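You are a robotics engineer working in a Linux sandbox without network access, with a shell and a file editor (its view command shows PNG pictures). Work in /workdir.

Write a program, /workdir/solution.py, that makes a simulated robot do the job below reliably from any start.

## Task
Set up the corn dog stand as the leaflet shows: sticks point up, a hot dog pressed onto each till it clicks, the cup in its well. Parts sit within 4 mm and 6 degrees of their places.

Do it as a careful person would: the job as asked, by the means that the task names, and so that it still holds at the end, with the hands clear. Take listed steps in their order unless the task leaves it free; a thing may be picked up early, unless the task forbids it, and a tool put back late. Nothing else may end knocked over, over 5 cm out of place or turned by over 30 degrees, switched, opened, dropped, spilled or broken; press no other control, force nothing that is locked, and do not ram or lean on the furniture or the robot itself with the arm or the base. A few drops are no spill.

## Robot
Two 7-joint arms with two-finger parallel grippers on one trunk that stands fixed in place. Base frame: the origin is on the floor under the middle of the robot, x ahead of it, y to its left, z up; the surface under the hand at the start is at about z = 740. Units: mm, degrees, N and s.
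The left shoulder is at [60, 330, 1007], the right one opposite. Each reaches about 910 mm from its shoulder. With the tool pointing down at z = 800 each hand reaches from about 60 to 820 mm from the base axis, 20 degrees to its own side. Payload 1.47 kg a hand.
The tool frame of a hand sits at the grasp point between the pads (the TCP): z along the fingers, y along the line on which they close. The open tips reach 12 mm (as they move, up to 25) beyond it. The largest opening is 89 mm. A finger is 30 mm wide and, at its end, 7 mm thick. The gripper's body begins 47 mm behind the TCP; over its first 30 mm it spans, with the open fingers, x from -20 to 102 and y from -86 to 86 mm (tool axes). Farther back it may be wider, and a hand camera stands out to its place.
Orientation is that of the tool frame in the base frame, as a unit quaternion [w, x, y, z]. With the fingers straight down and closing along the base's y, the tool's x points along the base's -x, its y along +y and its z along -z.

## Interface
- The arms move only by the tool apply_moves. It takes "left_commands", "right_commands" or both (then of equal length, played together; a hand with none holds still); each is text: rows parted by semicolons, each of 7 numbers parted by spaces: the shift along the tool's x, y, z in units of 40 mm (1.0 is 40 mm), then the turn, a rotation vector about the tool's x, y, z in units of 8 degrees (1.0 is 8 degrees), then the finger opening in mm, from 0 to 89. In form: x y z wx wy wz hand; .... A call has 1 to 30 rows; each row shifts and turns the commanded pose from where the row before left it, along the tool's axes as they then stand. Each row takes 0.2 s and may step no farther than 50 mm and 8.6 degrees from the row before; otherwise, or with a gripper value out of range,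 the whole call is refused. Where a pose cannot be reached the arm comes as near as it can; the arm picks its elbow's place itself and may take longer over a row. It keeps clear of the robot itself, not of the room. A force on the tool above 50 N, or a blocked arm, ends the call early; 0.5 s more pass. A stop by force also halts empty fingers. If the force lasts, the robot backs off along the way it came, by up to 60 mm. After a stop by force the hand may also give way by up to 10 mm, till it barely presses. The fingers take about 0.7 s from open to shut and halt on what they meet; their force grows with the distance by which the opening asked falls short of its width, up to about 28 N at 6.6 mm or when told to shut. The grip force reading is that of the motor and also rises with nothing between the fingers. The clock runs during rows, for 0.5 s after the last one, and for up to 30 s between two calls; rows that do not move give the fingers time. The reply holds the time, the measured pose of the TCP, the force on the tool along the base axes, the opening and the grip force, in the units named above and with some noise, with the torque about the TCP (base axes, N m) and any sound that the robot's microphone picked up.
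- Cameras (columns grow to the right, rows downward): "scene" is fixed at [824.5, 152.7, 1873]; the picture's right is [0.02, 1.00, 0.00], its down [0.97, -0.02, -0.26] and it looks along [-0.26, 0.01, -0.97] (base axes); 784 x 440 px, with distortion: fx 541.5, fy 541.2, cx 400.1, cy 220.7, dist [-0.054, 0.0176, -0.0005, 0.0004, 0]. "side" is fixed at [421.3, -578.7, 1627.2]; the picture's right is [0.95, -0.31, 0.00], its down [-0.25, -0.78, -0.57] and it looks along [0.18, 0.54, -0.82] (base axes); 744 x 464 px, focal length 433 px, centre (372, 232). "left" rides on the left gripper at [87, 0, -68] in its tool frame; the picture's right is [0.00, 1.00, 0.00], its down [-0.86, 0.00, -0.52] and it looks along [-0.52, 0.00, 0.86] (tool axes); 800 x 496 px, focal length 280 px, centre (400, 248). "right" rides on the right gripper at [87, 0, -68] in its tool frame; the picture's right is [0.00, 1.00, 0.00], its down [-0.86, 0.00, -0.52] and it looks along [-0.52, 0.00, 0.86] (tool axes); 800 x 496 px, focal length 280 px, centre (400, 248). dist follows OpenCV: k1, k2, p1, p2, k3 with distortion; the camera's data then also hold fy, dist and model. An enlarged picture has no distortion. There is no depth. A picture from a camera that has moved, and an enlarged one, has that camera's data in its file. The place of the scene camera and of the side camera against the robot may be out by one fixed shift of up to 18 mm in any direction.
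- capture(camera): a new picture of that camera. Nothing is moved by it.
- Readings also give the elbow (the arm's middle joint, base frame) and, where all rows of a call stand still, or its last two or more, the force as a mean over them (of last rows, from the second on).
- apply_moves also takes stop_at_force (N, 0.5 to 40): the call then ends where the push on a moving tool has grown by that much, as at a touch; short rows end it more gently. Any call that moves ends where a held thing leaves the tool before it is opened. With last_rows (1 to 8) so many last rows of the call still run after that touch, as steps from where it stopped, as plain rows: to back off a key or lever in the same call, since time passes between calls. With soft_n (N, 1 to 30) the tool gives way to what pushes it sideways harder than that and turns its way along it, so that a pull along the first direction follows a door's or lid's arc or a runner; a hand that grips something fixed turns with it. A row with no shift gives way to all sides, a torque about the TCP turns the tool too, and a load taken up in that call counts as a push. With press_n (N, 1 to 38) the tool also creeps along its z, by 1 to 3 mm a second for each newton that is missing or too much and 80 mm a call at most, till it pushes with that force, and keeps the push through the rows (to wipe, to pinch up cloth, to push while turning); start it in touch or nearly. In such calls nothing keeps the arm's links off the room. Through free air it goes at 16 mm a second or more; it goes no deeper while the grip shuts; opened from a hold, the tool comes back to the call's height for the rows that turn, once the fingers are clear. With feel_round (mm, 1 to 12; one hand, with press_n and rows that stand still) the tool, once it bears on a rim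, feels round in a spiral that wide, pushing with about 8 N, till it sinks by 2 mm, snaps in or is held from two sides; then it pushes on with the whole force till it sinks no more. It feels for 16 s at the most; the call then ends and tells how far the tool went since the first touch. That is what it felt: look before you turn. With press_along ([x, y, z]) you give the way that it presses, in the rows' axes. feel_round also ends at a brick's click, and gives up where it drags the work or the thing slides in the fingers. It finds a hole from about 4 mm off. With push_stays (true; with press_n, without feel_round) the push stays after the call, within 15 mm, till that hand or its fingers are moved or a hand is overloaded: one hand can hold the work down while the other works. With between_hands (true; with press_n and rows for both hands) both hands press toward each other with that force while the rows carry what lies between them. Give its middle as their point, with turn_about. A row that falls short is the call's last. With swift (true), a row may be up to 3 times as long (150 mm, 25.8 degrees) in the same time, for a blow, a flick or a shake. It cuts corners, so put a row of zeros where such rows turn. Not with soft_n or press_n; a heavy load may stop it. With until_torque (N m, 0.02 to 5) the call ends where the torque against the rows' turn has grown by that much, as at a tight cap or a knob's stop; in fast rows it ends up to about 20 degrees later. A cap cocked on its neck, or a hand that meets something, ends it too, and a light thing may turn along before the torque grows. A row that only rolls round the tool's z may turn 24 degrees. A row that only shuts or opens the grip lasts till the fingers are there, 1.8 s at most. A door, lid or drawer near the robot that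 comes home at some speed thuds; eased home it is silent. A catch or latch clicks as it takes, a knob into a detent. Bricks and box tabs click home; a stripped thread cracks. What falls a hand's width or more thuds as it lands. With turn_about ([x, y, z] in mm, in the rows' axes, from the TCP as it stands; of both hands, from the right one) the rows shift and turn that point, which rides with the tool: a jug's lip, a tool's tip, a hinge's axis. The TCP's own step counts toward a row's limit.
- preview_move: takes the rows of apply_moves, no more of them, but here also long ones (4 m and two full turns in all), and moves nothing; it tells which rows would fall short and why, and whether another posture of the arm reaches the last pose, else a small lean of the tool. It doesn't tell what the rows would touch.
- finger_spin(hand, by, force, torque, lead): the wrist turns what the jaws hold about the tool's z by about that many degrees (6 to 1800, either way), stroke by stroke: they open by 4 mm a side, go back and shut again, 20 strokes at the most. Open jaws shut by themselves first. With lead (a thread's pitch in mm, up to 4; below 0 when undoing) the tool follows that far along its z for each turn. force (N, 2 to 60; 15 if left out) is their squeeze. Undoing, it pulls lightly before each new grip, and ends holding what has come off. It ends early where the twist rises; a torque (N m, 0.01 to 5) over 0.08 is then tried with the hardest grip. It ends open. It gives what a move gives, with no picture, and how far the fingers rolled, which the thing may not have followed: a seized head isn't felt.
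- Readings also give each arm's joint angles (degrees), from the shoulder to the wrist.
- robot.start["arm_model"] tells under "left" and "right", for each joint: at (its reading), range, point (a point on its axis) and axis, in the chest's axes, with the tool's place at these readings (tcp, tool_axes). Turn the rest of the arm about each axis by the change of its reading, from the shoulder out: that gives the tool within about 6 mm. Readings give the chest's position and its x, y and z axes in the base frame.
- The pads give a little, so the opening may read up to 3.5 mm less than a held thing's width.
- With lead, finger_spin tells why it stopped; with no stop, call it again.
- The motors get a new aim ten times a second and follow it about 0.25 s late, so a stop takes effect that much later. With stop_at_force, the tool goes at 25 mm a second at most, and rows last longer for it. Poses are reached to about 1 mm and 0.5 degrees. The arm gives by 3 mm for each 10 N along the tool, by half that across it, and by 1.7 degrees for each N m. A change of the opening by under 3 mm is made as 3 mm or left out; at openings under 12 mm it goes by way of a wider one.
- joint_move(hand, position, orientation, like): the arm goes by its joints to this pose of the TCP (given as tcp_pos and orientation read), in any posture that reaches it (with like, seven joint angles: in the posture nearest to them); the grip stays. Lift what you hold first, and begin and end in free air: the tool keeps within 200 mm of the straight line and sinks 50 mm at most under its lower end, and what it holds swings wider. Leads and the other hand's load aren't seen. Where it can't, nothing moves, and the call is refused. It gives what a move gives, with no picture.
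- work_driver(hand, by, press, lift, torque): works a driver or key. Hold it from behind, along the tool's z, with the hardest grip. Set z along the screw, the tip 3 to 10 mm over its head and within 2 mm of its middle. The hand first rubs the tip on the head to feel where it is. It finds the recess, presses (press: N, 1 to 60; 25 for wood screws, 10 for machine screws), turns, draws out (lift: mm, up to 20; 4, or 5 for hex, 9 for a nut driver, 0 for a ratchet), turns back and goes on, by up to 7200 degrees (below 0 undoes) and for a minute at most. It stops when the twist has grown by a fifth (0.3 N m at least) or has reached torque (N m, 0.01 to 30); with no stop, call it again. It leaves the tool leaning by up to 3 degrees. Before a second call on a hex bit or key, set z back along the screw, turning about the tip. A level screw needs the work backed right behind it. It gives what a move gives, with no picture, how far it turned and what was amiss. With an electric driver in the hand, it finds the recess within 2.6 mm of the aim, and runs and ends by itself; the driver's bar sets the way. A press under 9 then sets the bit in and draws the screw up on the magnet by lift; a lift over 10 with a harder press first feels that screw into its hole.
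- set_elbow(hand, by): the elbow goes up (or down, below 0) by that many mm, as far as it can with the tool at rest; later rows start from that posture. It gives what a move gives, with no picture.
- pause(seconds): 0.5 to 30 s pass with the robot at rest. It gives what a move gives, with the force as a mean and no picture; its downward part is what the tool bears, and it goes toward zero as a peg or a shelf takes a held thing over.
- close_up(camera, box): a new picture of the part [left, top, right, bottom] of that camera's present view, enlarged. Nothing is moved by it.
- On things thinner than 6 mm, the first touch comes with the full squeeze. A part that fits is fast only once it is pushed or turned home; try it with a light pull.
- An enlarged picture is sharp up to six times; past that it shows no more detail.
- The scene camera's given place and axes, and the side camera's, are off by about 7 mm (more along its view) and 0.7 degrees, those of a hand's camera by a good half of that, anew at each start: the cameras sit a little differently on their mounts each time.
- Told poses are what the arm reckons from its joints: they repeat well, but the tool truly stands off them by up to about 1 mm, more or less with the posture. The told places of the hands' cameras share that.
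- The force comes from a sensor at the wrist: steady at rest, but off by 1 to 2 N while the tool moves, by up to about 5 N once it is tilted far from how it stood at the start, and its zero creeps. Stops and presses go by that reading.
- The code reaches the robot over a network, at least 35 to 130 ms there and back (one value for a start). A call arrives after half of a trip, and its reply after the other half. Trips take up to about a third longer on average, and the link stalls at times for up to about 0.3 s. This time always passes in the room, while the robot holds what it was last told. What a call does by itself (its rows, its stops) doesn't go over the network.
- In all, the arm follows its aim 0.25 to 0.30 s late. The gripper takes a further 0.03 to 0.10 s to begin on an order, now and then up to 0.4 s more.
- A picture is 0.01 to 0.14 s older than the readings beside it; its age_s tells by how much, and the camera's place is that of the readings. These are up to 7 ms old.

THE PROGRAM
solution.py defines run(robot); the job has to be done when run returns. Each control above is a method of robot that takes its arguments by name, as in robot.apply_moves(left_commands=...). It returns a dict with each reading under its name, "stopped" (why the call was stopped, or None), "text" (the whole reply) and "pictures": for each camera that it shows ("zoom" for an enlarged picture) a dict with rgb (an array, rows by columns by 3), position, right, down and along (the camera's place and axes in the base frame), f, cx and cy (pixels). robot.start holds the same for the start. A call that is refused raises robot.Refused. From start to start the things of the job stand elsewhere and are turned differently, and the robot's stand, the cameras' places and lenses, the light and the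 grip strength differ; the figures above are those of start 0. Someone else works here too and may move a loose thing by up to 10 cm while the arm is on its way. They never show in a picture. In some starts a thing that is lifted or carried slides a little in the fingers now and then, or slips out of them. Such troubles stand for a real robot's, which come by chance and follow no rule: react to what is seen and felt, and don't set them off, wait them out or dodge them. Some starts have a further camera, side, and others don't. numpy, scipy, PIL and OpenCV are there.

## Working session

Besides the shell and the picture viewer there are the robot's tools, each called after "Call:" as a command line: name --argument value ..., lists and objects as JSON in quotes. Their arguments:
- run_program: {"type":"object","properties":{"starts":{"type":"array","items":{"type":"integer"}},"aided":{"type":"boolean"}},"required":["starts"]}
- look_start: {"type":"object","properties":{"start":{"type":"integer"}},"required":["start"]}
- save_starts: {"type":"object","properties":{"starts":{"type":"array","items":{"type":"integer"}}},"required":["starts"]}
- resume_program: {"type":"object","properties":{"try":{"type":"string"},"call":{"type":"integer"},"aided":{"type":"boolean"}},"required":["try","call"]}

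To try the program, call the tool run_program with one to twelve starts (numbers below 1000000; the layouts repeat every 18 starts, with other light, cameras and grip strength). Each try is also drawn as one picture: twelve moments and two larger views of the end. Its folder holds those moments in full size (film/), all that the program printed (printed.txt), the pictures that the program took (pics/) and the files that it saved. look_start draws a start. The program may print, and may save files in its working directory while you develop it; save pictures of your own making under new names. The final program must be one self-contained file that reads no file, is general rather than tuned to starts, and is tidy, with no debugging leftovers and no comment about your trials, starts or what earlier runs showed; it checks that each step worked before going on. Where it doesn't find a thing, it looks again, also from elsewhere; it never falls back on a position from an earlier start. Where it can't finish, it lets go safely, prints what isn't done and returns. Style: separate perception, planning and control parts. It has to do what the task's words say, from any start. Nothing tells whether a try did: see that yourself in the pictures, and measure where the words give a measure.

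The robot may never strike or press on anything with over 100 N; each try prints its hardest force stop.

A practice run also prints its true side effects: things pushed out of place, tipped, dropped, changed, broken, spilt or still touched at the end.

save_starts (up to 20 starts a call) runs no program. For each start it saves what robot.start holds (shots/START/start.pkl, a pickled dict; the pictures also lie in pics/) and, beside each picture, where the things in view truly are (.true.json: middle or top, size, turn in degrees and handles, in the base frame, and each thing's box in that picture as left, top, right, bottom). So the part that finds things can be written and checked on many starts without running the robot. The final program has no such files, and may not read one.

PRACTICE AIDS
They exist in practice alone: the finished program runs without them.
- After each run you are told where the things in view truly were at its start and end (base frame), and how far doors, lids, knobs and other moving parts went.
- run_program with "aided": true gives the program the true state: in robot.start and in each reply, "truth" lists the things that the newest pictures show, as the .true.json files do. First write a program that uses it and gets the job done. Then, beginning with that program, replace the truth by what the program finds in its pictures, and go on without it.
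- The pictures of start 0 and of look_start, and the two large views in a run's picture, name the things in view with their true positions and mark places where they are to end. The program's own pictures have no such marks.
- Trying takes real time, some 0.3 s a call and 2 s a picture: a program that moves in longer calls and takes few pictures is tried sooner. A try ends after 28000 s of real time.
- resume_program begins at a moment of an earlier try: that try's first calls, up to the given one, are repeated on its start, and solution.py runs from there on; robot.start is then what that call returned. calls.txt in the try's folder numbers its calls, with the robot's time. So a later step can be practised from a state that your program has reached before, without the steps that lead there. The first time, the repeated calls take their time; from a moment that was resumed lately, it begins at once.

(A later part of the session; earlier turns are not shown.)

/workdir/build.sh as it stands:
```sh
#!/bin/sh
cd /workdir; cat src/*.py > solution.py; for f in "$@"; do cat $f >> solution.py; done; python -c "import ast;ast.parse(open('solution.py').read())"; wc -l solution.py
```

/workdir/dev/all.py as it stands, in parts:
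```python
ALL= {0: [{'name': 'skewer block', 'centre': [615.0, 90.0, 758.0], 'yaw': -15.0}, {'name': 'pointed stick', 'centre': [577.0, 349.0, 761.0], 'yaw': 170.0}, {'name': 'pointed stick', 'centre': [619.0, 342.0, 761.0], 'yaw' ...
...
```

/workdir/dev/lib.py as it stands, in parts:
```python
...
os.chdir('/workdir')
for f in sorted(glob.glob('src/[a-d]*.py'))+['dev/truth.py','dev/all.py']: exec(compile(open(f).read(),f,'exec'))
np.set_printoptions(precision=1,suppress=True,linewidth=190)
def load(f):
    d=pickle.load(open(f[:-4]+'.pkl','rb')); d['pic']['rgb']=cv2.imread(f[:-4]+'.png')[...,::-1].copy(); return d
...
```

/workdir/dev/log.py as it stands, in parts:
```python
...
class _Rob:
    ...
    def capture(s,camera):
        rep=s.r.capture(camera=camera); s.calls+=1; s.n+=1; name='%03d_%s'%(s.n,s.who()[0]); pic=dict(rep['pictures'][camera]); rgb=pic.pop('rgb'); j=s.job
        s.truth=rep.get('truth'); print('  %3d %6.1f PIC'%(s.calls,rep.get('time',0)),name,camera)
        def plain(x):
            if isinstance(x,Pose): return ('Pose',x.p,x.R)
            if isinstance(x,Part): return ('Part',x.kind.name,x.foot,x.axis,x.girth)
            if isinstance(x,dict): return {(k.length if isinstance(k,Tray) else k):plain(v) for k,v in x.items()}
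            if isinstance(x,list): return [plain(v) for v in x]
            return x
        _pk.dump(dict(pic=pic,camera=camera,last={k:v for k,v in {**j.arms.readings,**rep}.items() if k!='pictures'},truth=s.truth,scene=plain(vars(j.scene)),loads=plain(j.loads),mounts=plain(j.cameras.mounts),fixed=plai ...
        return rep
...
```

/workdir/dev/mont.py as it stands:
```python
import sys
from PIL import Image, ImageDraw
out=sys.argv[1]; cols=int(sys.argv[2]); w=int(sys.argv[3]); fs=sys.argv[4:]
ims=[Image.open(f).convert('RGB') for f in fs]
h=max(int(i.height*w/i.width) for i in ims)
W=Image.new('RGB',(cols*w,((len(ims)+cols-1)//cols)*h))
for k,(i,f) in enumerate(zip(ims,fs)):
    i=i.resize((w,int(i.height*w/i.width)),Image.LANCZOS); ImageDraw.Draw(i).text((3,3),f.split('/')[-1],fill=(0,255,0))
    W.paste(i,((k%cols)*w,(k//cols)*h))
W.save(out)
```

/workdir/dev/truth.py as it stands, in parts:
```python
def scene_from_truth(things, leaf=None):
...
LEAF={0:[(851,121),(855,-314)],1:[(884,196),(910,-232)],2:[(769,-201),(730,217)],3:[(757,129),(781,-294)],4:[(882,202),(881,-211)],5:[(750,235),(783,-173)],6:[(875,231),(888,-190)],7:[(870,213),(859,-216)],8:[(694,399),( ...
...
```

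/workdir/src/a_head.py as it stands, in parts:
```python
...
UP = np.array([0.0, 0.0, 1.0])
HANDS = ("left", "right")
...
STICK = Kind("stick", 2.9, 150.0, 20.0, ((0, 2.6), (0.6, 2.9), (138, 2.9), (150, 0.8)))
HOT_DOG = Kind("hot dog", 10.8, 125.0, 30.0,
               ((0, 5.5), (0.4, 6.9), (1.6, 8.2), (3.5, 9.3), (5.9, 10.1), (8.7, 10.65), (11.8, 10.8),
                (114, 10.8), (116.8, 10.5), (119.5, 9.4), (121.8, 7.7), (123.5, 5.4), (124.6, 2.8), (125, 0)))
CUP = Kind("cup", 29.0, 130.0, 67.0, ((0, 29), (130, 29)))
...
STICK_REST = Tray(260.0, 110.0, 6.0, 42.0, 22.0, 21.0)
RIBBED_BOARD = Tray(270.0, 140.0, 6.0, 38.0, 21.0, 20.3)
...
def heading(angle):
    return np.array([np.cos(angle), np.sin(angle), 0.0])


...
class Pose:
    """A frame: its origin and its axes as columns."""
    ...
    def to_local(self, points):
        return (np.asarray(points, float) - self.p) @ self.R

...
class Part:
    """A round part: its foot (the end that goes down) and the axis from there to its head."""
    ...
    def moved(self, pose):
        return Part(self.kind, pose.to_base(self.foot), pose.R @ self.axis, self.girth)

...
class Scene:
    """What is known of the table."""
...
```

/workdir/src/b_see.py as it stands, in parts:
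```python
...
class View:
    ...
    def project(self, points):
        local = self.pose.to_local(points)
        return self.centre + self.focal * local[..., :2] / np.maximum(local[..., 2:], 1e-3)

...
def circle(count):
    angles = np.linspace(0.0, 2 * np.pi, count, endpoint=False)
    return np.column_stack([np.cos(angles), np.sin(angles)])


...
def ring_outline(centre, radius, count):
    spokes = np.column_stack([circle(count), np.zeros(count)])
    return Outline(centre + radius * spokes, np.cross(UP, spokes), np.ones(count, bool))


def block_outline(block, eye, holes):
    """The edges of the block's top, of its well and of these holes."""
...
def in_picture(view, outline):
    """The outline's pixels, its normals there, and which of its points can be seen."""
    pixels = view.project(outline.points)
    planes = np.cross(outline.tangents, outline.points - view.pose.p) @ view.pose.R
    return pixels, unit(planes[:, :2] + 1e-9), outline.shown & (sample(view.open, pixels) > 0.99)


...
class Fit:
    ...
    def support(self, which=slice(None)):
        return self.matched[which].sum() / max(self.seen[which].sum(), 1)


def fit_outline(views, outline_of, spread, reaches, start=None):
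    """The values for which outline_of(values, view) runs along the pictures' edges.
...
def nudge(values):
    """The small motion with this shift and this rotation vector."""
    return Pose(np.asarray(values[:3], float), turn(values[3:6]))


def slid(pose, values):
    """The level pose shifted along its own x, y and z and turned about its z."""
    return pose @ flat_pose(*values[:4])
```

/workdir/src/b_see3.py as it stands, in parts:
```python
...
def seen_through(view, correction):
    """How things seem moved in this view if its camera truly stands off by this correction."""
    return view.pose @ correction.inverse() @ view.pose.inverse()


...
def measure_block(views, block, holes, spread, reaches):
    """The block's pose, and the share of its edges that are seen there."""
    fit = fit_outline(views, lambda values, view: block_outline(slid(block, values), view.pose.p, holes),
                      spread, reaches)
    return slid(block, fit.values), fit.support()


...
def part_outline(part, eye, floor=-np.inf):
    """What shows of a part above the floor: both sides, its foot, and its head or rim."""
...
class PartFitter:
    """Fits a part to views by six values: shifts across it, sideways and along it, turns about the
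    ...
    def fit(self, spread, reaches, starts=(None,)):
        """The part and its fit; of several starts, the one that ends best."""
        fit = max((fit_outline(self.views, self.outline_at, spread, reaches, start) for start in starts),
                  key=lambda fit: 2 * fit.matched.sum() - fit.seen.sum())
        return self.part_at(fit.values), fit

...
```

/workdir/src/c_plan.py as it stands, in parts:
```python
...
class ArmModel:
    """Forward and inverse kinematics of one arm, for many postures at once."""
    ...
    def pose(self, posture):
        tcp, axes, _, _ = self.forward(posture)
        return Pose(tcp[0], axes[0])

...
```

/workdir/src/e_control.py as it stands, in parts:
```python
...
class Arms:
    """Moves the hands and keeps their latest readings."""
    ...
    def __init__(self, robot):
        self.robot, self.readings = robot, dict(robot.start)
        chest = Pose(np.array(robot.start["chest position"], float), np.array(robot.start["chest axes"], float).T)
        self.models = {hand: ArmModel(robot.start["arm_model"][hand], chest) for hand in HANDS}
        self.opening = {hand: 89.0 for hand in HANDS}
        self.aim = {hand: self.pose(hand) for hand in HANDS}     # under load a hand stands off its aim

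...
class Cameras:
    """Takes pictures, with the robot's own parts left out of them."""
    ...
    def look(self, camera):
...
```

```bash
cd /workdir && python dev/mont.py /tmp/m.png 2 1600 runs/012_start1/006_rods_near.png runs/012_start1/007_rods_near.png runs/012_start1/015_rods_near.png runs/012_start1/016_rods_near.png runs/012_start1/019_rods_near.png runs/012_start1/020_rods_near.png; sed -n 150,260p runs/012_start1/printed.txt | cut -c1-200 | grep -v "measure_lying\|with_foot\|find_"
```

```text
   64    0.0 PIC 029_rods_near left
   65  105.0 J rods_near<examine_rods l [692.3 391.  883. ] F [-0.4, 0.2, -0.3] w 88.4 0.1  
   66    0.0 PIC 030_rods_near left
        . measure_tray [700.8 337.7 739.9] 178.2 | 0.71  
== CHOOSE stick left [593.1 343.6 761. ] direct True cost 0.3 lean 40 foot [65.1 -0.  74.7] (0.3s)
   67  108.9 fingers<take           l [692.  392.8 881.5] F [-0.31, 0.25, -0.21] w 20.0 0.1  
   68  110.9 J take<set_in          l [592.2 321.4 836.8] F [-0.1, -0.5, -0.3] w 20.0 0.0  
   69    0.0 PIC 031_take left
   70  111.9 take<set_in            l [593.8 319.3 836.1] F [0.3, -0.4, 0.1] w 20.0 0.1  
   71  114.9 take<set_in            l [592.3 319.1 776.3] F [0.3, -0.4, 0.0] w 20.0 0.0  
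   72  116.1 fingers<take           l [592.3 319.1 776.3] F [0.32, -0.39, 0.01] w 5.5 27.3  
   73    0.0 PIC 032_take left
        . check_in_hand stick mid [593.2 341.9 760.9] ax [ -2. -57.   0.] g1.01 err [ 0.2 -0.1 -0.1] tilt 90 | True 45/46 11/11 0/0 v[ 0.  -0.5  0.3 -0.1 -0.  -0.3] 
   74  118.2 take<set_in            l [593.1 319.2 836.4] F [0.2, -0.8, 0.1] w 5.5 27.3  
   75  120.5 J bring_above<set_in   l [654.5  92.2 919.9] F [-0.3, 0.2, 0.0] w 5.5 27.2  
   76  122.1 J bring_above<set_in   l [711.3 -29.9 901.1] F [-0.3, 0.5, -0.7] w 5.5 26.7  
   77  123.6 J bring_above<set_in   l [757.2 -98.6 893.6] F [-0.3, 0.5, -1.0] w 5.5 27.0  
   78    0.0 PIC 033_bring_above left
        . check_in_hand stick mid [ 766.5 -110.9  871.4] ax [ 0.  0. 57.] g1.00 err [-0.5 -0.9  1.4] tilt 0 | True 47/48 7/11 0/0 v[ 0.  -0.1  0.6 -0.4 -0.  -0.9] 
        . measure_block [721.9  35.6 776. ] 106.8 | 0.69  
   79  125.1 lower_in<set_in        l [ 756.9 -100.3  877.4] F [-0.1, 1.0, -0.7] w 5.5 27.1  
   80  127.4 lower_in<set_in        l [ 758.3 -100.3  850.6] F [-0.2, 0.4, -0.2] w 5.5 27.0 stopped in row 8 (left hand): F was asked; the commanded pose now lies on the row's line 
   81  128.7 lower_in<set_in        l [ 757.9 -101.1  877.4] F [-0.3, 0.7, -0.8] w 5.5 26.9  
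   82  129.5 lower_in<set_in        l [ 758.1 -101.   877.4] F [-0.3, 0.5, -0.9] w 5.5 27.1  
   83  131.8 lower_in<set_in        l [ 759.  -102.   850.6] F [0.0, 1.2, -0.3] w 5.5 26.6 stopped in row 8 (left hand): F was asked; the commanded pose now lies on the row's line 
   84  133.2 lower_in<set_in        l [ 758.7 -102.3  877.3] F [-0.2, 0.4, -0.6] w 5.5 27.2  
   85  134.2 lower_in<set_in        l [756.5 -99.6 877.4] F [-0.2, 0.6, -0.5] w 5.5 26.7  
   86  136.5 lower_in<set_in        l [756.6 -99.6 850.8] F [-0.1, 0.7, 0.4] w 5.5 27.1 stopped in row 8 (left hand): F was asked; the commanded pose now lies on the row's line 
   87  137.7 lower_in<set_in        l [756.  -98.7 876.1] F [-0.1, 0.8, -1.0] w 5.5 26.8  
   88  138.6 lower_in<set_in        l [758.5 -99.6 877.7] F [-0.4, 0.9, -0.8] w 5.5 27.3  
   89  140.9 lower_in<set_in        l [ 758.6 -100.7  850.5] F [0.0, 0.4, 0.1] w 5.5 27.2 stopped in row 8 (left hand): F was asked; the commanded pose now lies on the row's line 
   90  142.1 lower_in<set_in        l [ 758.2 -100.2  876.7] F [0.1, 0.6, -0.5] w 5.5 27.2  
   91  143.0 lower_in<set_in        l [ 756.4 -101.4  877.7] F [-0.2, 0.9, -0.7] w 5.5 26.8  
   92  145.3 lower_in<set_in        l [ 756.9 -101.3  850.2] F [0.0, 1.1, -0.1] w 5.5 27.5 stopped in row 8 (left hand): F was asked; the commanded pose now lies on the row's line 
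   93  146.6 lower_in<set_in        l [ 756.1 -101.9  877.2] F [0.3, 0.6, -1.0] w 5.5 27.0  
   94  147.4 lower_in<set_in        l [ 758.7 -103.6  877.1] F [0.2, 1.0, -0.6] w 5.5 27.6  
   95  149.7 lower_in<set_in        l [ 760.3 -102.8  850. ] F [-0.1, 0.6, 0.0] w 5.5 27.2 stopped in row 8 (left hand): F was asked; the commanded pose now lies on the row's line 
   96  151.0 lower_in<set_in        l [ 759.9 -102.8  876.7] F [-0.2, 0.6, -0.4] w 5.5 27.2  
   97  152.0 lower_in<set_in        l [754.9 -98.4 877.7] F [-0.1, 0.6, -0.7] w 5.5 26.8  
   98  154.4 lower_in<set_in        l [755.6 -97.6 849.9] F [0.2, 0.9, 0.1] w 5.5 26.8 stopped in row 8 (left hand): F was asked; the commanded pose now lies on the row's line 
   99  155.7 lower_in<set_in        l [755.1 -97.6 876.8] F [-0.2, 0.6, -1.4] w 5.5 27.3  
  100  156.7 start_over<lower_in    l [ 757.3 -100.2  893.5] F [0.0, 0.7, -0.7] w 5.5 27.0  
  101    0.0 PIC 034_start_over left
  102  159.8 J measure_load<start_over r [ 679.7 -266.5  941.2] F [-0.9, 2.3, -1.0] w 88.8 0.0  
  103    0.0 PIC 035_measure_load right
  104  162.8 J park<measure_load    r [ 341.5 -620.1 1072.1] F [-0.6, 0.4, 0.4] w 88.8 0.1  
        . measure_in_hand stick mid [ 765.5 -110.9  870.6] ax [ 6. -8. 57.] g0.99 err [-0.5 -0.9  0.6] tilt 9 95/100 12/22 22/22 v[ 1.8  0.1 -0.9  0.   9.6 -0.5] 
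The stick has moved by 14 mm in the fingers.
Setback: the stick doesn't go in.
  105  165.2 J park<overviews       l [ 715.9  358.8 1026.1] F [0.6, 0.8, -0.8] w 5.5 26.9  
  106  167.7 J park<overviews       l [ 342.1  620.6 1072.4] F [0.1, -0.3, 0.2] w 5.5 26.5  
  107    0.0 PIC 036_overviews scene
  108  170.8 J bring_above<set_in   l [ 741.3  357.5 1004.8] F [0.6, 0.1, -0.3] w 5.5 26.8  
  109  172.6 J bring_above<set_in   l [ 753.1 -104.5  890.6] F [-0.2, -0.2, -1.1] w 5.5 27.2  
  110    0.0 PIC 037_bring_above left
        . check_in_hand stick mid [ 767.5 -113.5  870.6] ax [ 0. -0. 57.] g0.99 err [-0.5 -0.5 -0.4] tilt 0 | False 45/50 5/11 0/0 v[ 0.   0.2 -0.1 -0.  -0.  -0.9] 
  111  174.7 J measure_load<bring_above r [ 692.3 -251.8  966. ] F [-0.9, 1.9, -1.1] w 88.8 0.1  
  112    0.0 PIC 038_measure_load right
  113  176.7 J park<measure_load    r [ 341.4 -620.8 1073. ] F [-0.9, -0.3, 0.5] w 88.8 0.0  
        . measure_in_hand stick mid [ 767.3 -113.5  870.9] ax [ 0. -0. 57.] g0.99 err [-0.7 -1.5  0.9] tilt 0 89/100 7/22 11/11 v[-0.2  0.2  0.2 -0.   0.  -0.2] 
The stick has moved by 0 mm in the fingers.
  114  179.2 J bring_above<set_in   l [ 752.7 -102.9  890.8] F [0.5, 0.6, -0.9] w 5.5 27.6  
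  115    0.0 PIC 039_bring_above left
        . check_in_hand stick mid [ 766.8 -111.8  865.3] ax [ 0. -0. 57.] g0.98 err [-0.2  0.2 -4.7] tilt 0 | False 42/50 8/11 7/11 v[-0.1  0.4 -5.2  0.1  0.1 -1. ] 
  116  181.6 J measure_load<bring_above r [ 692.5 -249.6  966.3] F [-1.1, 1.6, -1.2] w 88.8 0.1  
  117    0.0 PIC 040_measure_load right
  118  183.5 J park<measure_load    r [ 341.1 -620.6 1072.6] F [-0.4, 0.1, 0.2] w 88.8 0.1  
        . measure_in_hand stick mid [ 766.4 -111.5  863.2] ax [-1.  0. 57.] g0.98 err [-0.6  0.5 -6.8] tilt 0 76/101 10/22 17/22 v[-1.   0.5 -7.4  0.  -1.1 -1. ] 
The stick has moved by 8 mm in the fingers.
  119  185.3 J bring_above<set_in   l [ 752.8 -104.5  899.1] F [0.8, 1.3, -1.0] w 5.5 26.9  
  120    0.0 PIC 041_bring_above left
        . check_in_hand stick mid [ 766.1 -112.8  874.4] ax [-0. -0. 57.] g0.98 err [-0.9  0.2 -3.6] tilt 1 | False 42/49 5/11 6/11 v[-0.2 -0.6  3.3  0.1 -0.  -0.2] 
  121  188.3 J measure_load<bring_above r [ 691.3 -252.4  967.2] F [-0.9, 2.3, -0.9] w 88.8 0.1  
  122    0.0 PIC 042_measure_load right
  123  191.0 J park<measure_load    r [ 342.2 -619.9 1071.4] F [-0.2, -0.1, -0.2] w 88.8 0.1  
        . measure_in_hand stick mid [ 767.  -113.5  876.3] ax [ 0. -1. 57.] g0.99 err [ 0.  -0.5 -1.7] tilt 1 84/98 14/22 14/22 v[ 1.3 -0.6  5.3  0.1  0.8  1.2] 
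The stick has moved by 6 mm in the fingers.
  124  192.8 J bring_above<set_in   l [ 752.2 -104.3  893.3] F [0.3, 0.6, -1.0] w 5.5 27.2  
  125    0.0 PIC 043_bring_above left
        . check_in_hand stick mid [ 766.2 -113.2  872.4] ax [ 0. -0. 57.] g0.99 err [-0.8 -0.2 -0.6] tilt 0 | False 44/49 3/11 0/0 v[ 0.1 -0.3  1.6  0.  -0.  -0.7] 
  126  195.7 J measure_load<bring_above r [ 690.7 -252.8  966.9] F [-0.6, 2.0, -0.8] w 88.8 0.0  
  127    0.0 PIC 044_measure_load right
  128  197.7 J park<measure_load    r [ 340.6 -622.3 1071.4] F [-0.2, 0.0, -0.6] w 88.8 0.1  
        . measure_in_hand stick mid [ 766.3 -113.2  874.3] ax [ 0. -0. 57.] g0.98 err [-0.7 -1.2  1.3] tilt 0 84/97 15/22 6/11 v[ 0.3 -0.3  3.6  0.   0.2 -1.3] 
The stick has moved by 4 mm in the fingers.
  129  200.9 J put_aside<bring_above l [668.2  50.9 897.5] F [0.5, -0.1, -0.5] w 5.5 27.0  
  130  202.5 J put_aside<bring_above l [592.  321.3 836.8] F [0.5, -0.9, -0.2] w 5.5 27.2  
```

View /tmp/m.png

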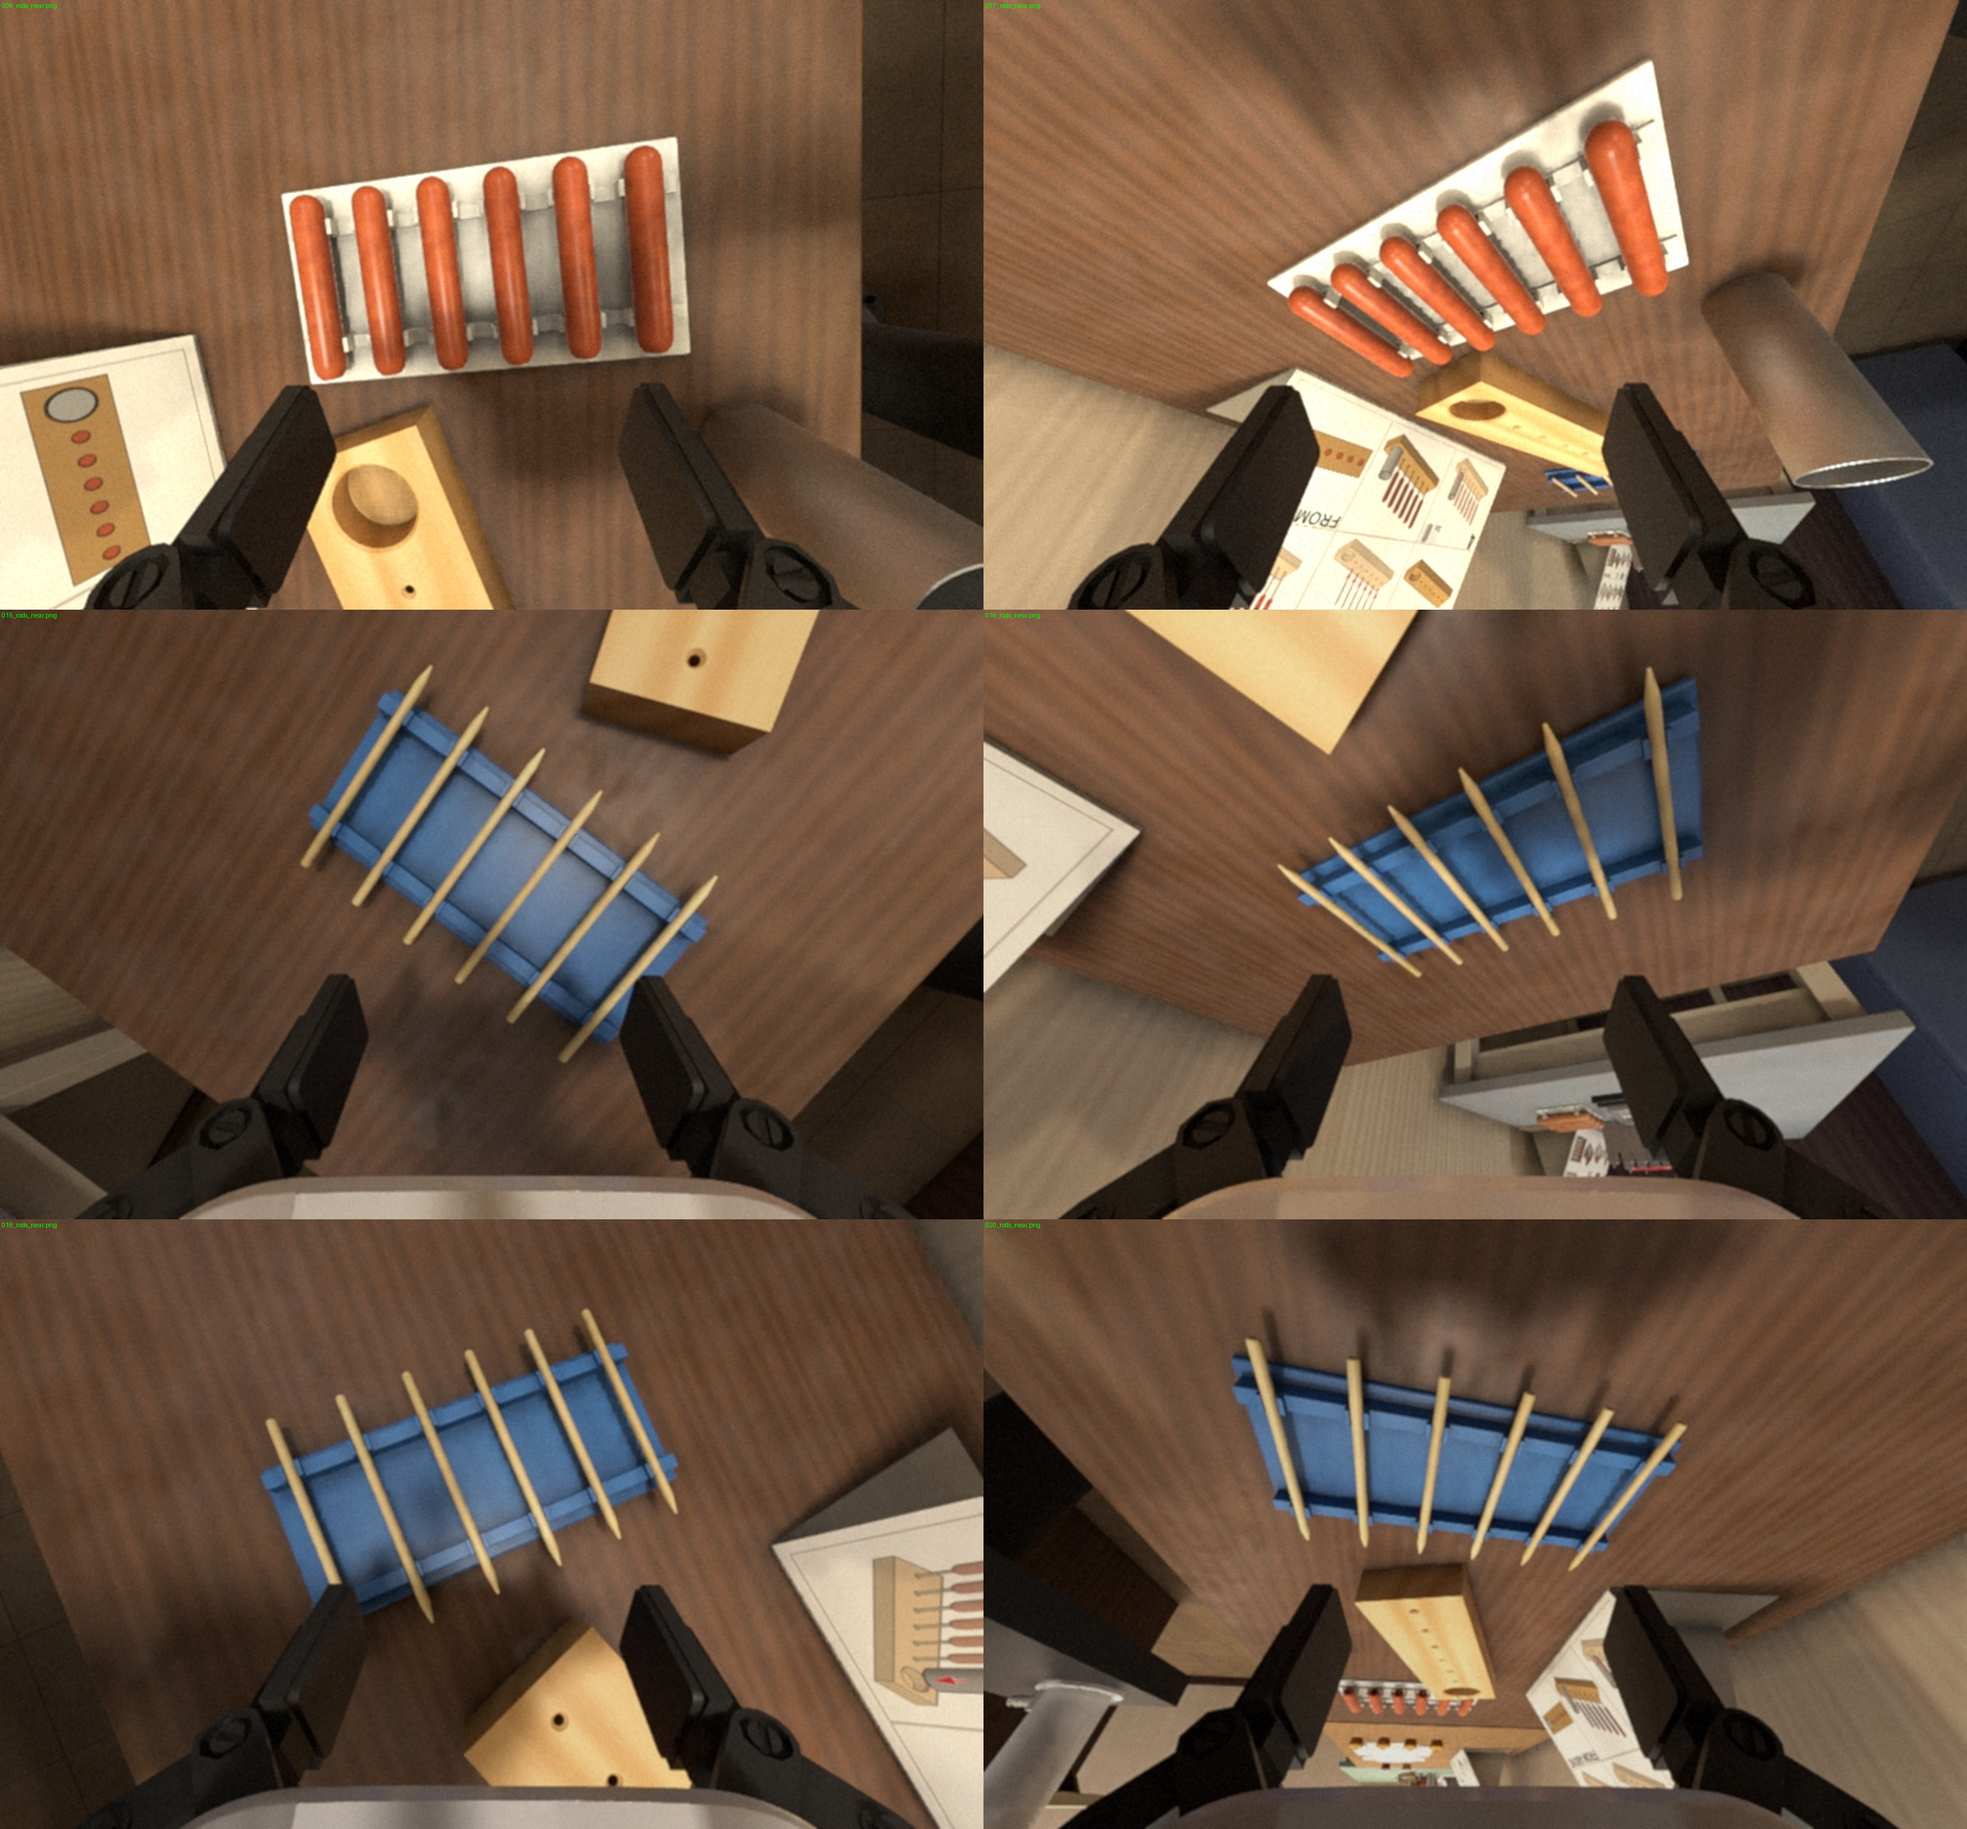

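```bash
cd /workdir && cat > dev/rep.py <<'EOF'
import pickle,glob,json,sys,time,os
os.chdir('/workdir')
for f in sorted(glob.glob('src/*.py'))+['dev/truth.py','dev/all.py']: exec(compile(open(f).read(),f,'exec'))
np.set_printoptions(precision=1,suppress=True,linewidth=190)
KINDS={k.name:k for k in (STICK,HOT_DOG,CUP)}
def unplain(x):
    if isinstance(x,tuple) and x and isinstance(x[0],str) and x[0]=='Pose': return Pose(x[1],x[2])
    if isinstance(x,tuple) and x and isinstance(x[0],str) and x[0]=='Part': return Part(KINDS[x[1]],*x[2:])
    if isinstance(x,dict): return {({260.0:STICK_REST,270.0:RIBBED_BOARD}.get(k,k) if isinstance(k,float) else k):unplain(v) for k,v in x.items()}
    if isinstance(x,list): return [unplain(v) for v in x]
    return x
_models={}
class Shot:
    """a saved picture with the program's state at that time"""
    def __init__(s,run,n,mounts=None):
        s.f=n if isinstance(n,str) else glob.glob(f'runs/{run}*/%03d_*.pkl'%n)[0]; s.f=s.f[:-4]
        d=s.d=pickle.load(open(s.f+'.pkl','rb')); d['pic']['rgb']=cv2.imread(s.f+'.png')[...,::-1].copy()
        s.camera=d['camera']; s.truth=d['truth']; sc=unplain(d['scene']); s.scene=Scene(**{k:v for k,v in sc.items() if k in Scene.__dataclass_fields__}); s.loads=unplain(d['loads'])
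        class R:
            start=d['last']
            def capture(_,camera): return {'pictures':{camera:d['pic']}}
        a=s.arms=Arms.__new__(Arms); a.robot=R(); a.readings=dict(d['last'])
        key=repr(d['last']['chest position'])
        if key not in _models:
            chest=Pose(np.array(d['last']["chest position"], float), np.array(d['last']["chest axes"], float).T)
            _models[key]={h:ArmModel(d['last']['arm_model'][h],chest) for h in HANDS}
        a.models=_models[key]
        c=s.cameras=Cameras.__new__(Cameras); c.robot=R(); c.arms=a; c.fixed=unplain(d['fixed']); c.mounts=mounts or unplain(d['mounts']); c.calibrated=set(HANDS) if mounts else d['calibrated']
        s.view=c.look(s.camera); s.tool=a.pose(s.camera) if s.camera in HANDS else None
        s.lay=int(s.f.split('start')[1].split('/')[0])%18
    def true(s,name): return [t for t in s.truth or [] if name in t['name']]
    def held(s,h=None):
        h=h or next(iter(s.loads)); return s.loads[h].moved(s.arms.pose(h))
def files(run,tag=''): return sorted(glob.glob(f'runs/{run}*/[0-9][0-9][0-9]_{tag}*.pkl'))
def tscene(lay): return scene_from_truth(ALL[lay],LEAF[lay])
def draw(view,outs,name=None,scale=2,fit=None,crop=None):
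    im=view.rgb*(0.55+0.45*view.open[...,None]); im=cv2.resize(im.astype(np.uint8),None,fx=scale,fy=scale,interpolation=cv2.INTER_CUBIC)
    for o in outs:
        p,n,s=in_picture(view,o)
        for i,(a,b) in enumerate(zip(p,s)):
            if abs(a).max()<5000: cv2.circle(im,tuple(int(round(((x+.5)*scale-.5)*16)) for x in a),16,(0,255,0) if b and (fit is None or fit[i]) else (255,0,255) if b else (0,0,255),-1,cv2.LINE_AA,4)
    if crop is not None: im=im[max(crop[1],0)*scale:crop[3]*scale,max(crop[0],0)*scale:crop[2]*scale]
    if name: cv2.imwrite(name,im[...,::-1])
    return im
def around(view,pts,m=25):
    p=view.project(pts); return [int(p[:,0].min()-m),int(p[:,1].min()-m),int(p[:,0].max()+m),int(p[:,1].max()+m)]
def sheet(ims,name='/tmp/m.png',W=1800):
    rows=[];row=[];w=0
    for im in ims:
        if w+im.shape[1]>W and row: rows.append(row);row=[];w=0
        row.append(im[:,:W]); w+=im.shape[1]+4
    rows.append(row); H=sum(max(i.shape[0] for i in r)+4 for r in rows); out=np.zeros((H,W,3),np.uint8); y=0
    for r in rows:
        x=0
        for im in r: out[y:y+im.shape[0],x:x+im.shape[1]]=im; x+=im.shape[1]+4
        y+=max(i.shape[0] for i in r)+4
    cv2.imwrite(name,out[...,::-1])
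EOF
cat dev/truth.py; cat > /tmp/a.py <<'EOF'
exec(open('/workdir/dev/rep.py').read())
for l in range(18):
    T=ALL[l]
    print(l,[sorted(set(round(t['yaw']) if 'yaw' in t else t.get('turn') for t in T if n in t['name'])) for n in ('stick','hot dog')])
s=Shot('012',6); print(s.truth[0], s.true('hot dog')[0])
EOF
python /tmp/a.py
```

```text
def scene_from_truth(things, leaf=None):
    sc=Scene()
    groups={'pointed stick':[], 'hot dog':[]}
    for t in things:
        c=np.array(t['centre'],float)
        if t['name']=='skewer block': sc.block=flat_pose(c[0],c[1],776,np.radians(t['yaw']))
        elif t['name']=='dipping cup': sc.cup=Part(CUP,c-UP*65,UP)
        elif t['name'] in groups and not any(np.allclose(c,o) for o in groups[t['name']]): groups[t['name']].append(c)
    for n,kind in (('pointed stick',STICK),('hot dog',HOT_DOG)):
        P=np.array(sorted(groups[n],key=lambda c:c[0])); d=unit(P[-1]-P[0]); m=P.mean(0)
        sc.trays[TRAY_OF[kind]]=flat_pose(m[0],m[1],740,bearing(d)); u=np.cross(d,UP)
        for c in P:
            c[2]=740+TRAY_OF[kind].part_height
            sc.loose.append(Part(kind,c-u*kind.length/2,u))
    if leaf is not None:
        a,b=np.array(leaf,float); m=(a+b)/2; d=b-a; n=np.array([d[1],-d[0]]); n*=np.sign(n[0]); sc.leaflet=flat_pose(m[0],m[1],740,bearing(n))
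    return sc
LEAF={0:[(851,121),(855,-314)],1:[(884,196),(910,-232)],2:[(769,-201),(730,217)],3:[(757,129),(781,-294)],4:[(882,202),(881,-211)],5:[(750,235),(783,-173)],6:[(875,231),(888,-190)],7:[(870,213),(859,-216)],8:[(694,399),(778,-17)],9:[(863,39),(884,-382)],10:[(729,-135),(763,286)],11:[(742,230),(795,-175)],12:[(762,-197),(744,231)],13:[(781,-114),(751,308)],14:[(894,121),(894,-307)],15:[(926,-170),(908,253)],16:[(801,-141),(755,284)],17:[(794,138),(798,-289)]}
def shot_truth(s):
    import json,glob
    th=[]
    for f in glob.glob(f'/workdir/shots/{s}/pics/*.true.json'): th+=json.load(open(f))['things']
    return th
0 [[170], [-165]]
1 [[178], [-176]]
2 [[180], [-179]]
3 [[158], [-162]]
4 [[-173], [-173]]
5 [[-171], [160]]
6 [[171], [-175]]
7 [[165], [-162]]
8 [[149], [-159]]
9 [[-158], [-165]]
10 [[-176], [-170]]
11 [[-174], [-180]]
12 [[172], [156]]
13 [[179], [180]]
14 [[-176], [177]]
15 [[175], [-147]]
16 [[-162], [175]]
17 [[-179], [-178]]
{'name': 'skewer block', 'centre': [721.0, 38.0, 758.0], 'size': [360.0, 100.0, 36.0], 'yaw': -73.0, 'tilt': 0, 'foot_top_z': [740.0, 776.0]} {'name': 'hot dog', 'centre': [573.0, -246.0, 760.0], 'size': [21.0, 22.0, 125.0], 'yaw': -176.0, 'tilt': 90, 'foot_top_z': [750.0, 771.0]}
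```

```bash
cd /workdir && cat > /tmp/a.py <<'EOF'
exec(open('/workdir/dev/rep.py').read())
B=tscene(1).block
for ns,h in (((2,3,4,5),'right'),((11,12,13,14),'left')):
    S=[Shot('012',n) for n in ns]; vs=[s.view for s in S]
    for sp in ([4,4,4],[5,5,10],[20,20,20]):
        def outline_of(values, view):
            return block_outline(seen_through(view, nudge(values[4:])) @ slid(B, values), view.pose.p, range(6))
        fit=fit_outline(vs,outline_of,[10,10,.02,.05,*sp,.012,.012,.012],(14,8,4,2,2,2))
        print(h,sp,slid(B,fit.values).p,np.round(fit.values[4:7],2),np.round(np.degrees(fit.values[7:]),2),np.round(fit.spread[4:7],2),fit.support())
    ims=[];k=0
    for v in vs:
        o=outline_of(fit.values,v); ims.append(draw(v,[o],None,1,fit.matched[k:k+len(o.points)])); k+=len(o.points)
    sheet(ims,f'/tmp/{h}.png',1610)
    m=S[0].cameras.mounts[h]@nudge(fit.values[4:]); pickle.dump((m.p,m.R),open(f'/tmp/mount_{h}.pkl','wb'))
EOF
python /tmp/a.py; python dev/mont.py /tmp/m.png 1 1600 /tmp/right.png /tmp/left.png
```

```text
right [4, 4, 4] [721.8  38.  776. ] [ 5. -2. 11.] [0.3 0.2 0.7] [0.4 0.3 0.2] 0.8238188976377953
right [5, 5, 10] [721.8  38.  776. ] [ 5. -2. 11.] [0.3 0.2 0.7] [0.4 0.3 0.2] 0.8228346456692913
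right [20, 20, 20] [721.8  38.  776. ] [ 5.1 -2.  11. ] [0.3 0.2 0.7] [0.4 0.3 0.2] 0.8228346456692913
left [4, 4, 4] [721.2  37.5 776. ] [-2.5  0.9 -2.8] [-0.3  0.3 -0.7] [0.3 0.4 0.1] 0.8981390793339863
left [5, 5, 10] [721.2  37.5 776. ] [-2.5  0.9 -2.8] [-0.3  0.3 -0.7] [0.3 0.4 0.1] 0.8981390793339863
left [20, 20, 20] [721.2  37.5 776. ] [-2.5  0.9 -2.8] [-0.3  0.3 -0.7] [0.3 0.4 0.1] 0.8981390793339863
```

View /tmp/m.png

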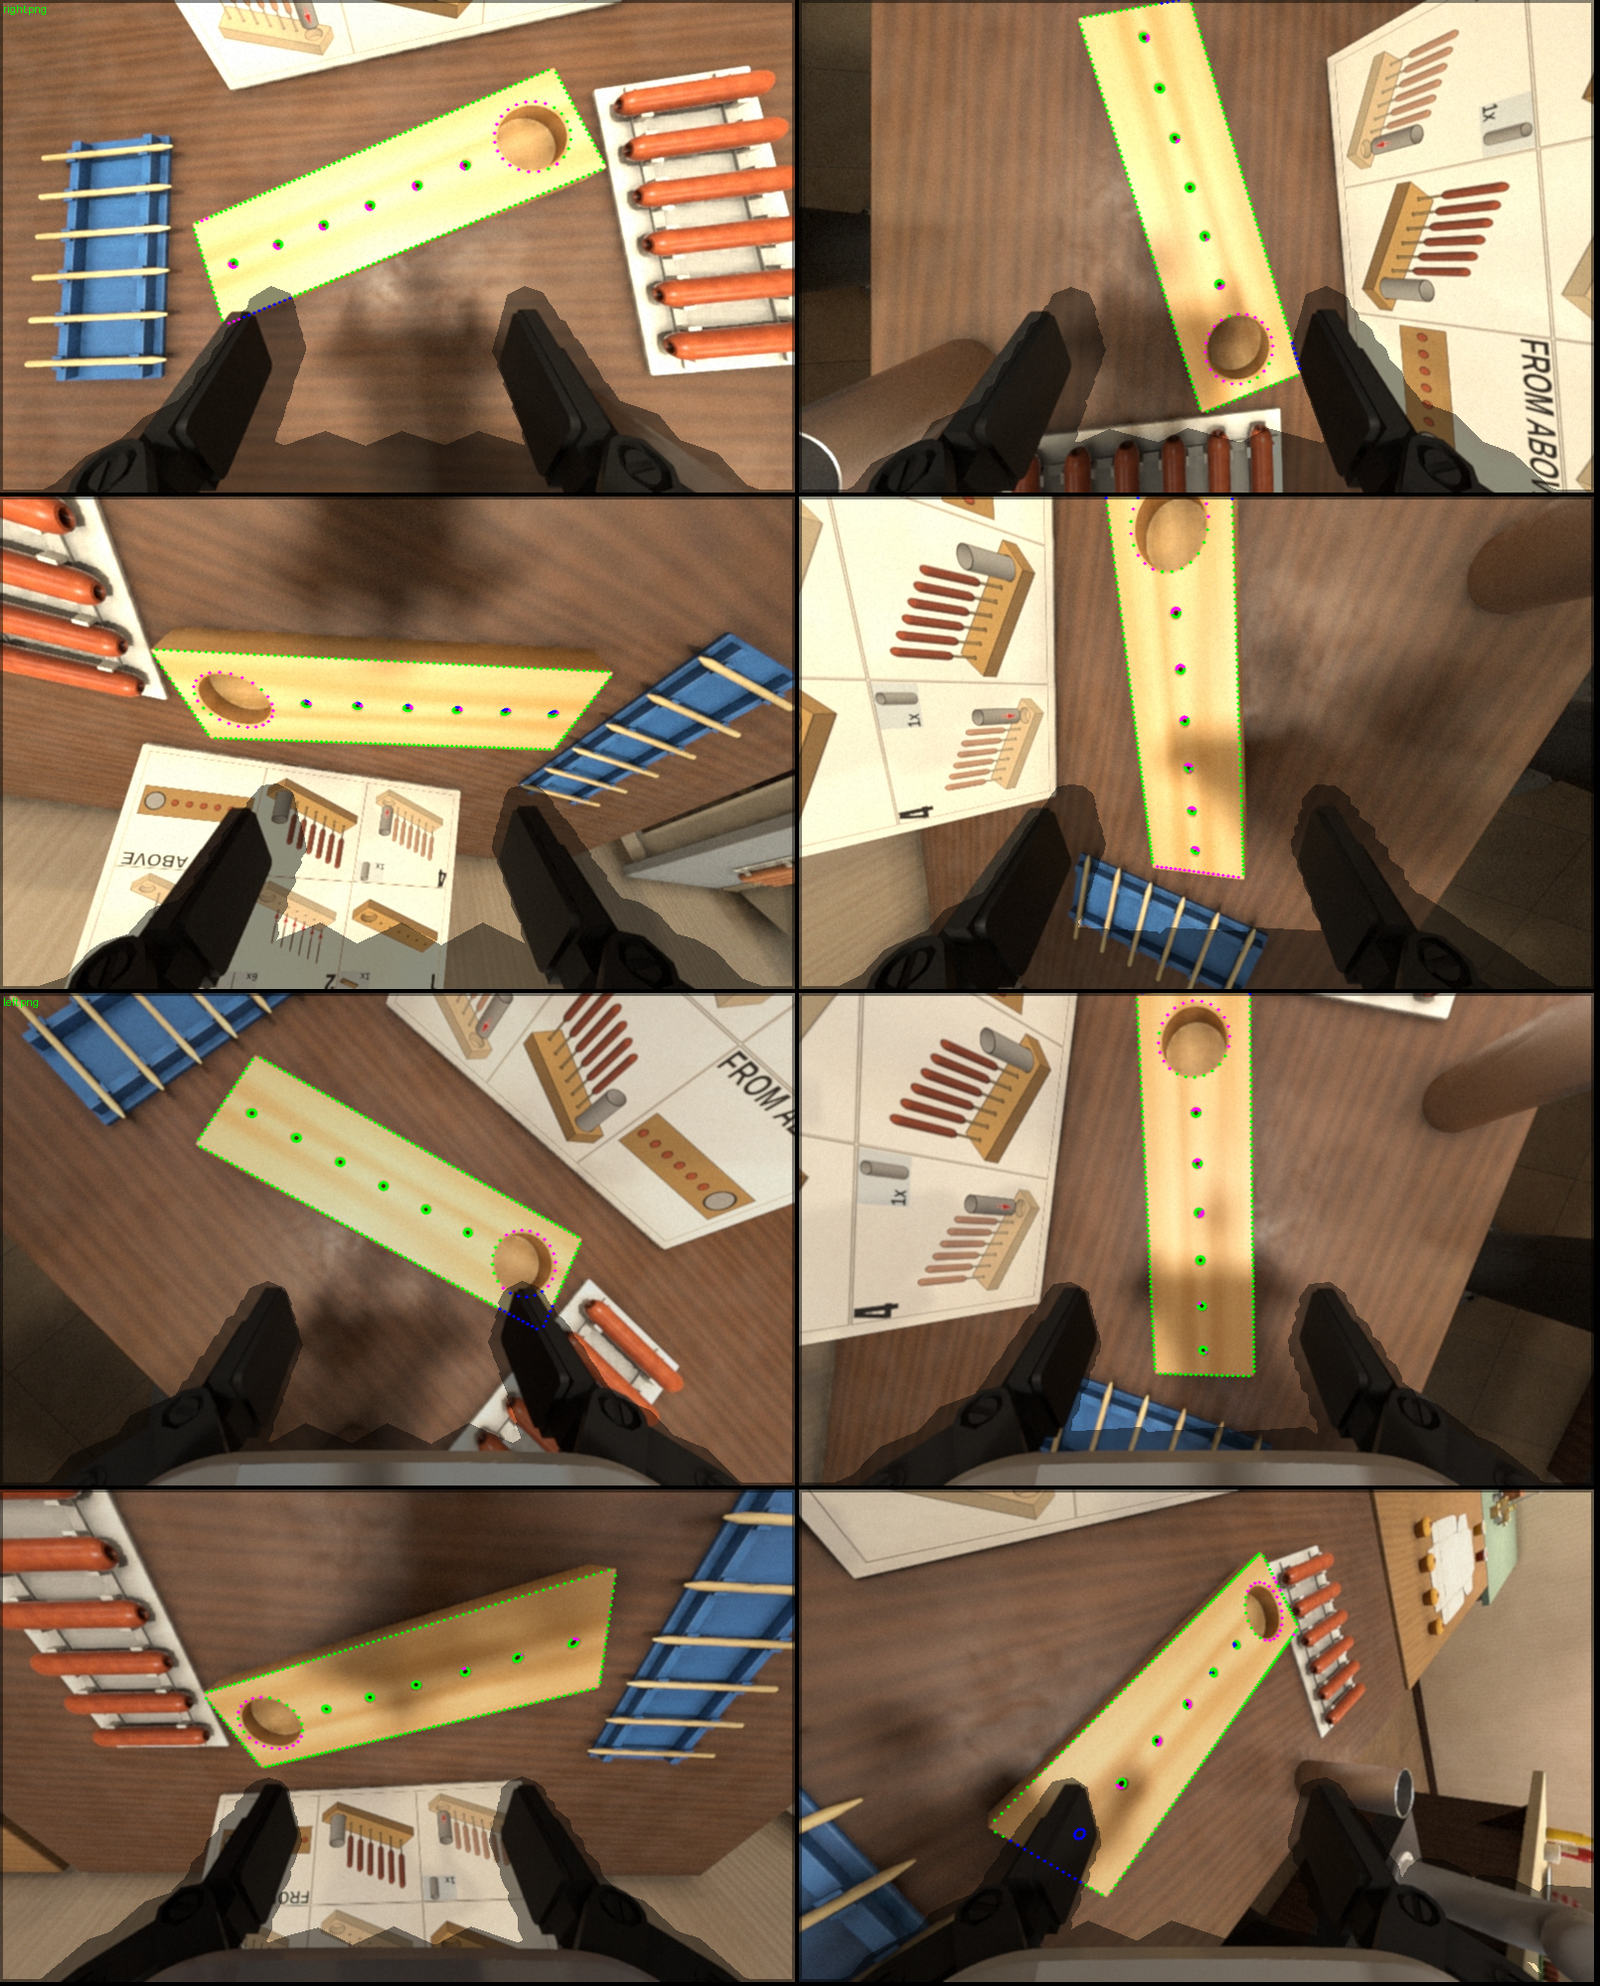

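```bash
cd /workdir && cat > /tmp/a.py <<'EOF'
exec(open('/workdir/dev/rep.py').read())
M={h:Pose(*pickle.load(open(f'/tmp/mount_{h}.pkl','rb'))) for h in HANDS}
B=tscene(1).block
for ns,h in (((2,3,4,5),'right'),((11,12,13,14),'left')):
    vs=[Shot('012',n,M).view for n in ns]
    Bh=measure_block(vs,B,range(6),[3,3,.02,.02],(4,2,2))[0]
    def outline_of(x,view):
        eye=Bh.to_local(view.pose.p); mouth=np.array([137+x[0],0,0]); th=ring_outline(mouth-(2+x[2])*UP,30+x[1],36)
        ex=th.points+(eye-th.points)*2/(eye[2]+2); th.shown=np.linalg.norm(ex-mouth,axis=1)<31.7
        return th.moved(Bh)
    f=fit_outline(vs,outline_of,[2,2,2],(3,2,2)); print(h,np.round(f.values,2),f.support(),f.seen.sum())
S=[Shot('012',n,M) for n in (6,7)]; vs=[s.view for s in S]
ims=[]
for t in S[0].true('hot dog'):
    ax=heading(np.radians(t['yaw']+90)); g=Part(HOT_DOG,t['centre']-62.5*ax,ax)
    F=PartFitter(vs,g); p,f=F.fit([.5,3,4,.03,.005,.03],(6,4,2,2)); print(ax,p.middle-t['centre'],p.girth,f.support())
    for k,v in enumerate(vs): ims.append(draw(v,[part_outline(p,v.pose.p)],None,3,f.matched[96*k:96*k+96],around(v,[p.foot,p.head])))
sheet(ims)
EOF
python /tmp/a.py
```

```text
right [-0.4 -0.6 -0.1] 0.849624060150376 133
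left [-0.8 -0.5  0.1] 0.9632352941176471 136
[ 0.1 -1.   0. ] [1.3 3.  0.5] 1.0164850061709596 0.6875
[ 0.1 -1.   0. ] [1.3 2.6 0.7] 1.0160514300862395 0.6822916666666666
[ 0.1 -1.   0. ] [1.  2.1 0.8] 1.0102789271909969 0.7760416666666666
[ 0.1 -1.   0. ] [0.8 1.7 0.4] 0.9917258353481359 0.7447916666666666
[ 0.1 -1.   0. ] [1.2 1.4 0.1] 0.9804787614304834 0.7395833333333334
[ 0.1 -1.   0. ] [1.3 1.1 0.8] 0.950781083991552 0.703125
```

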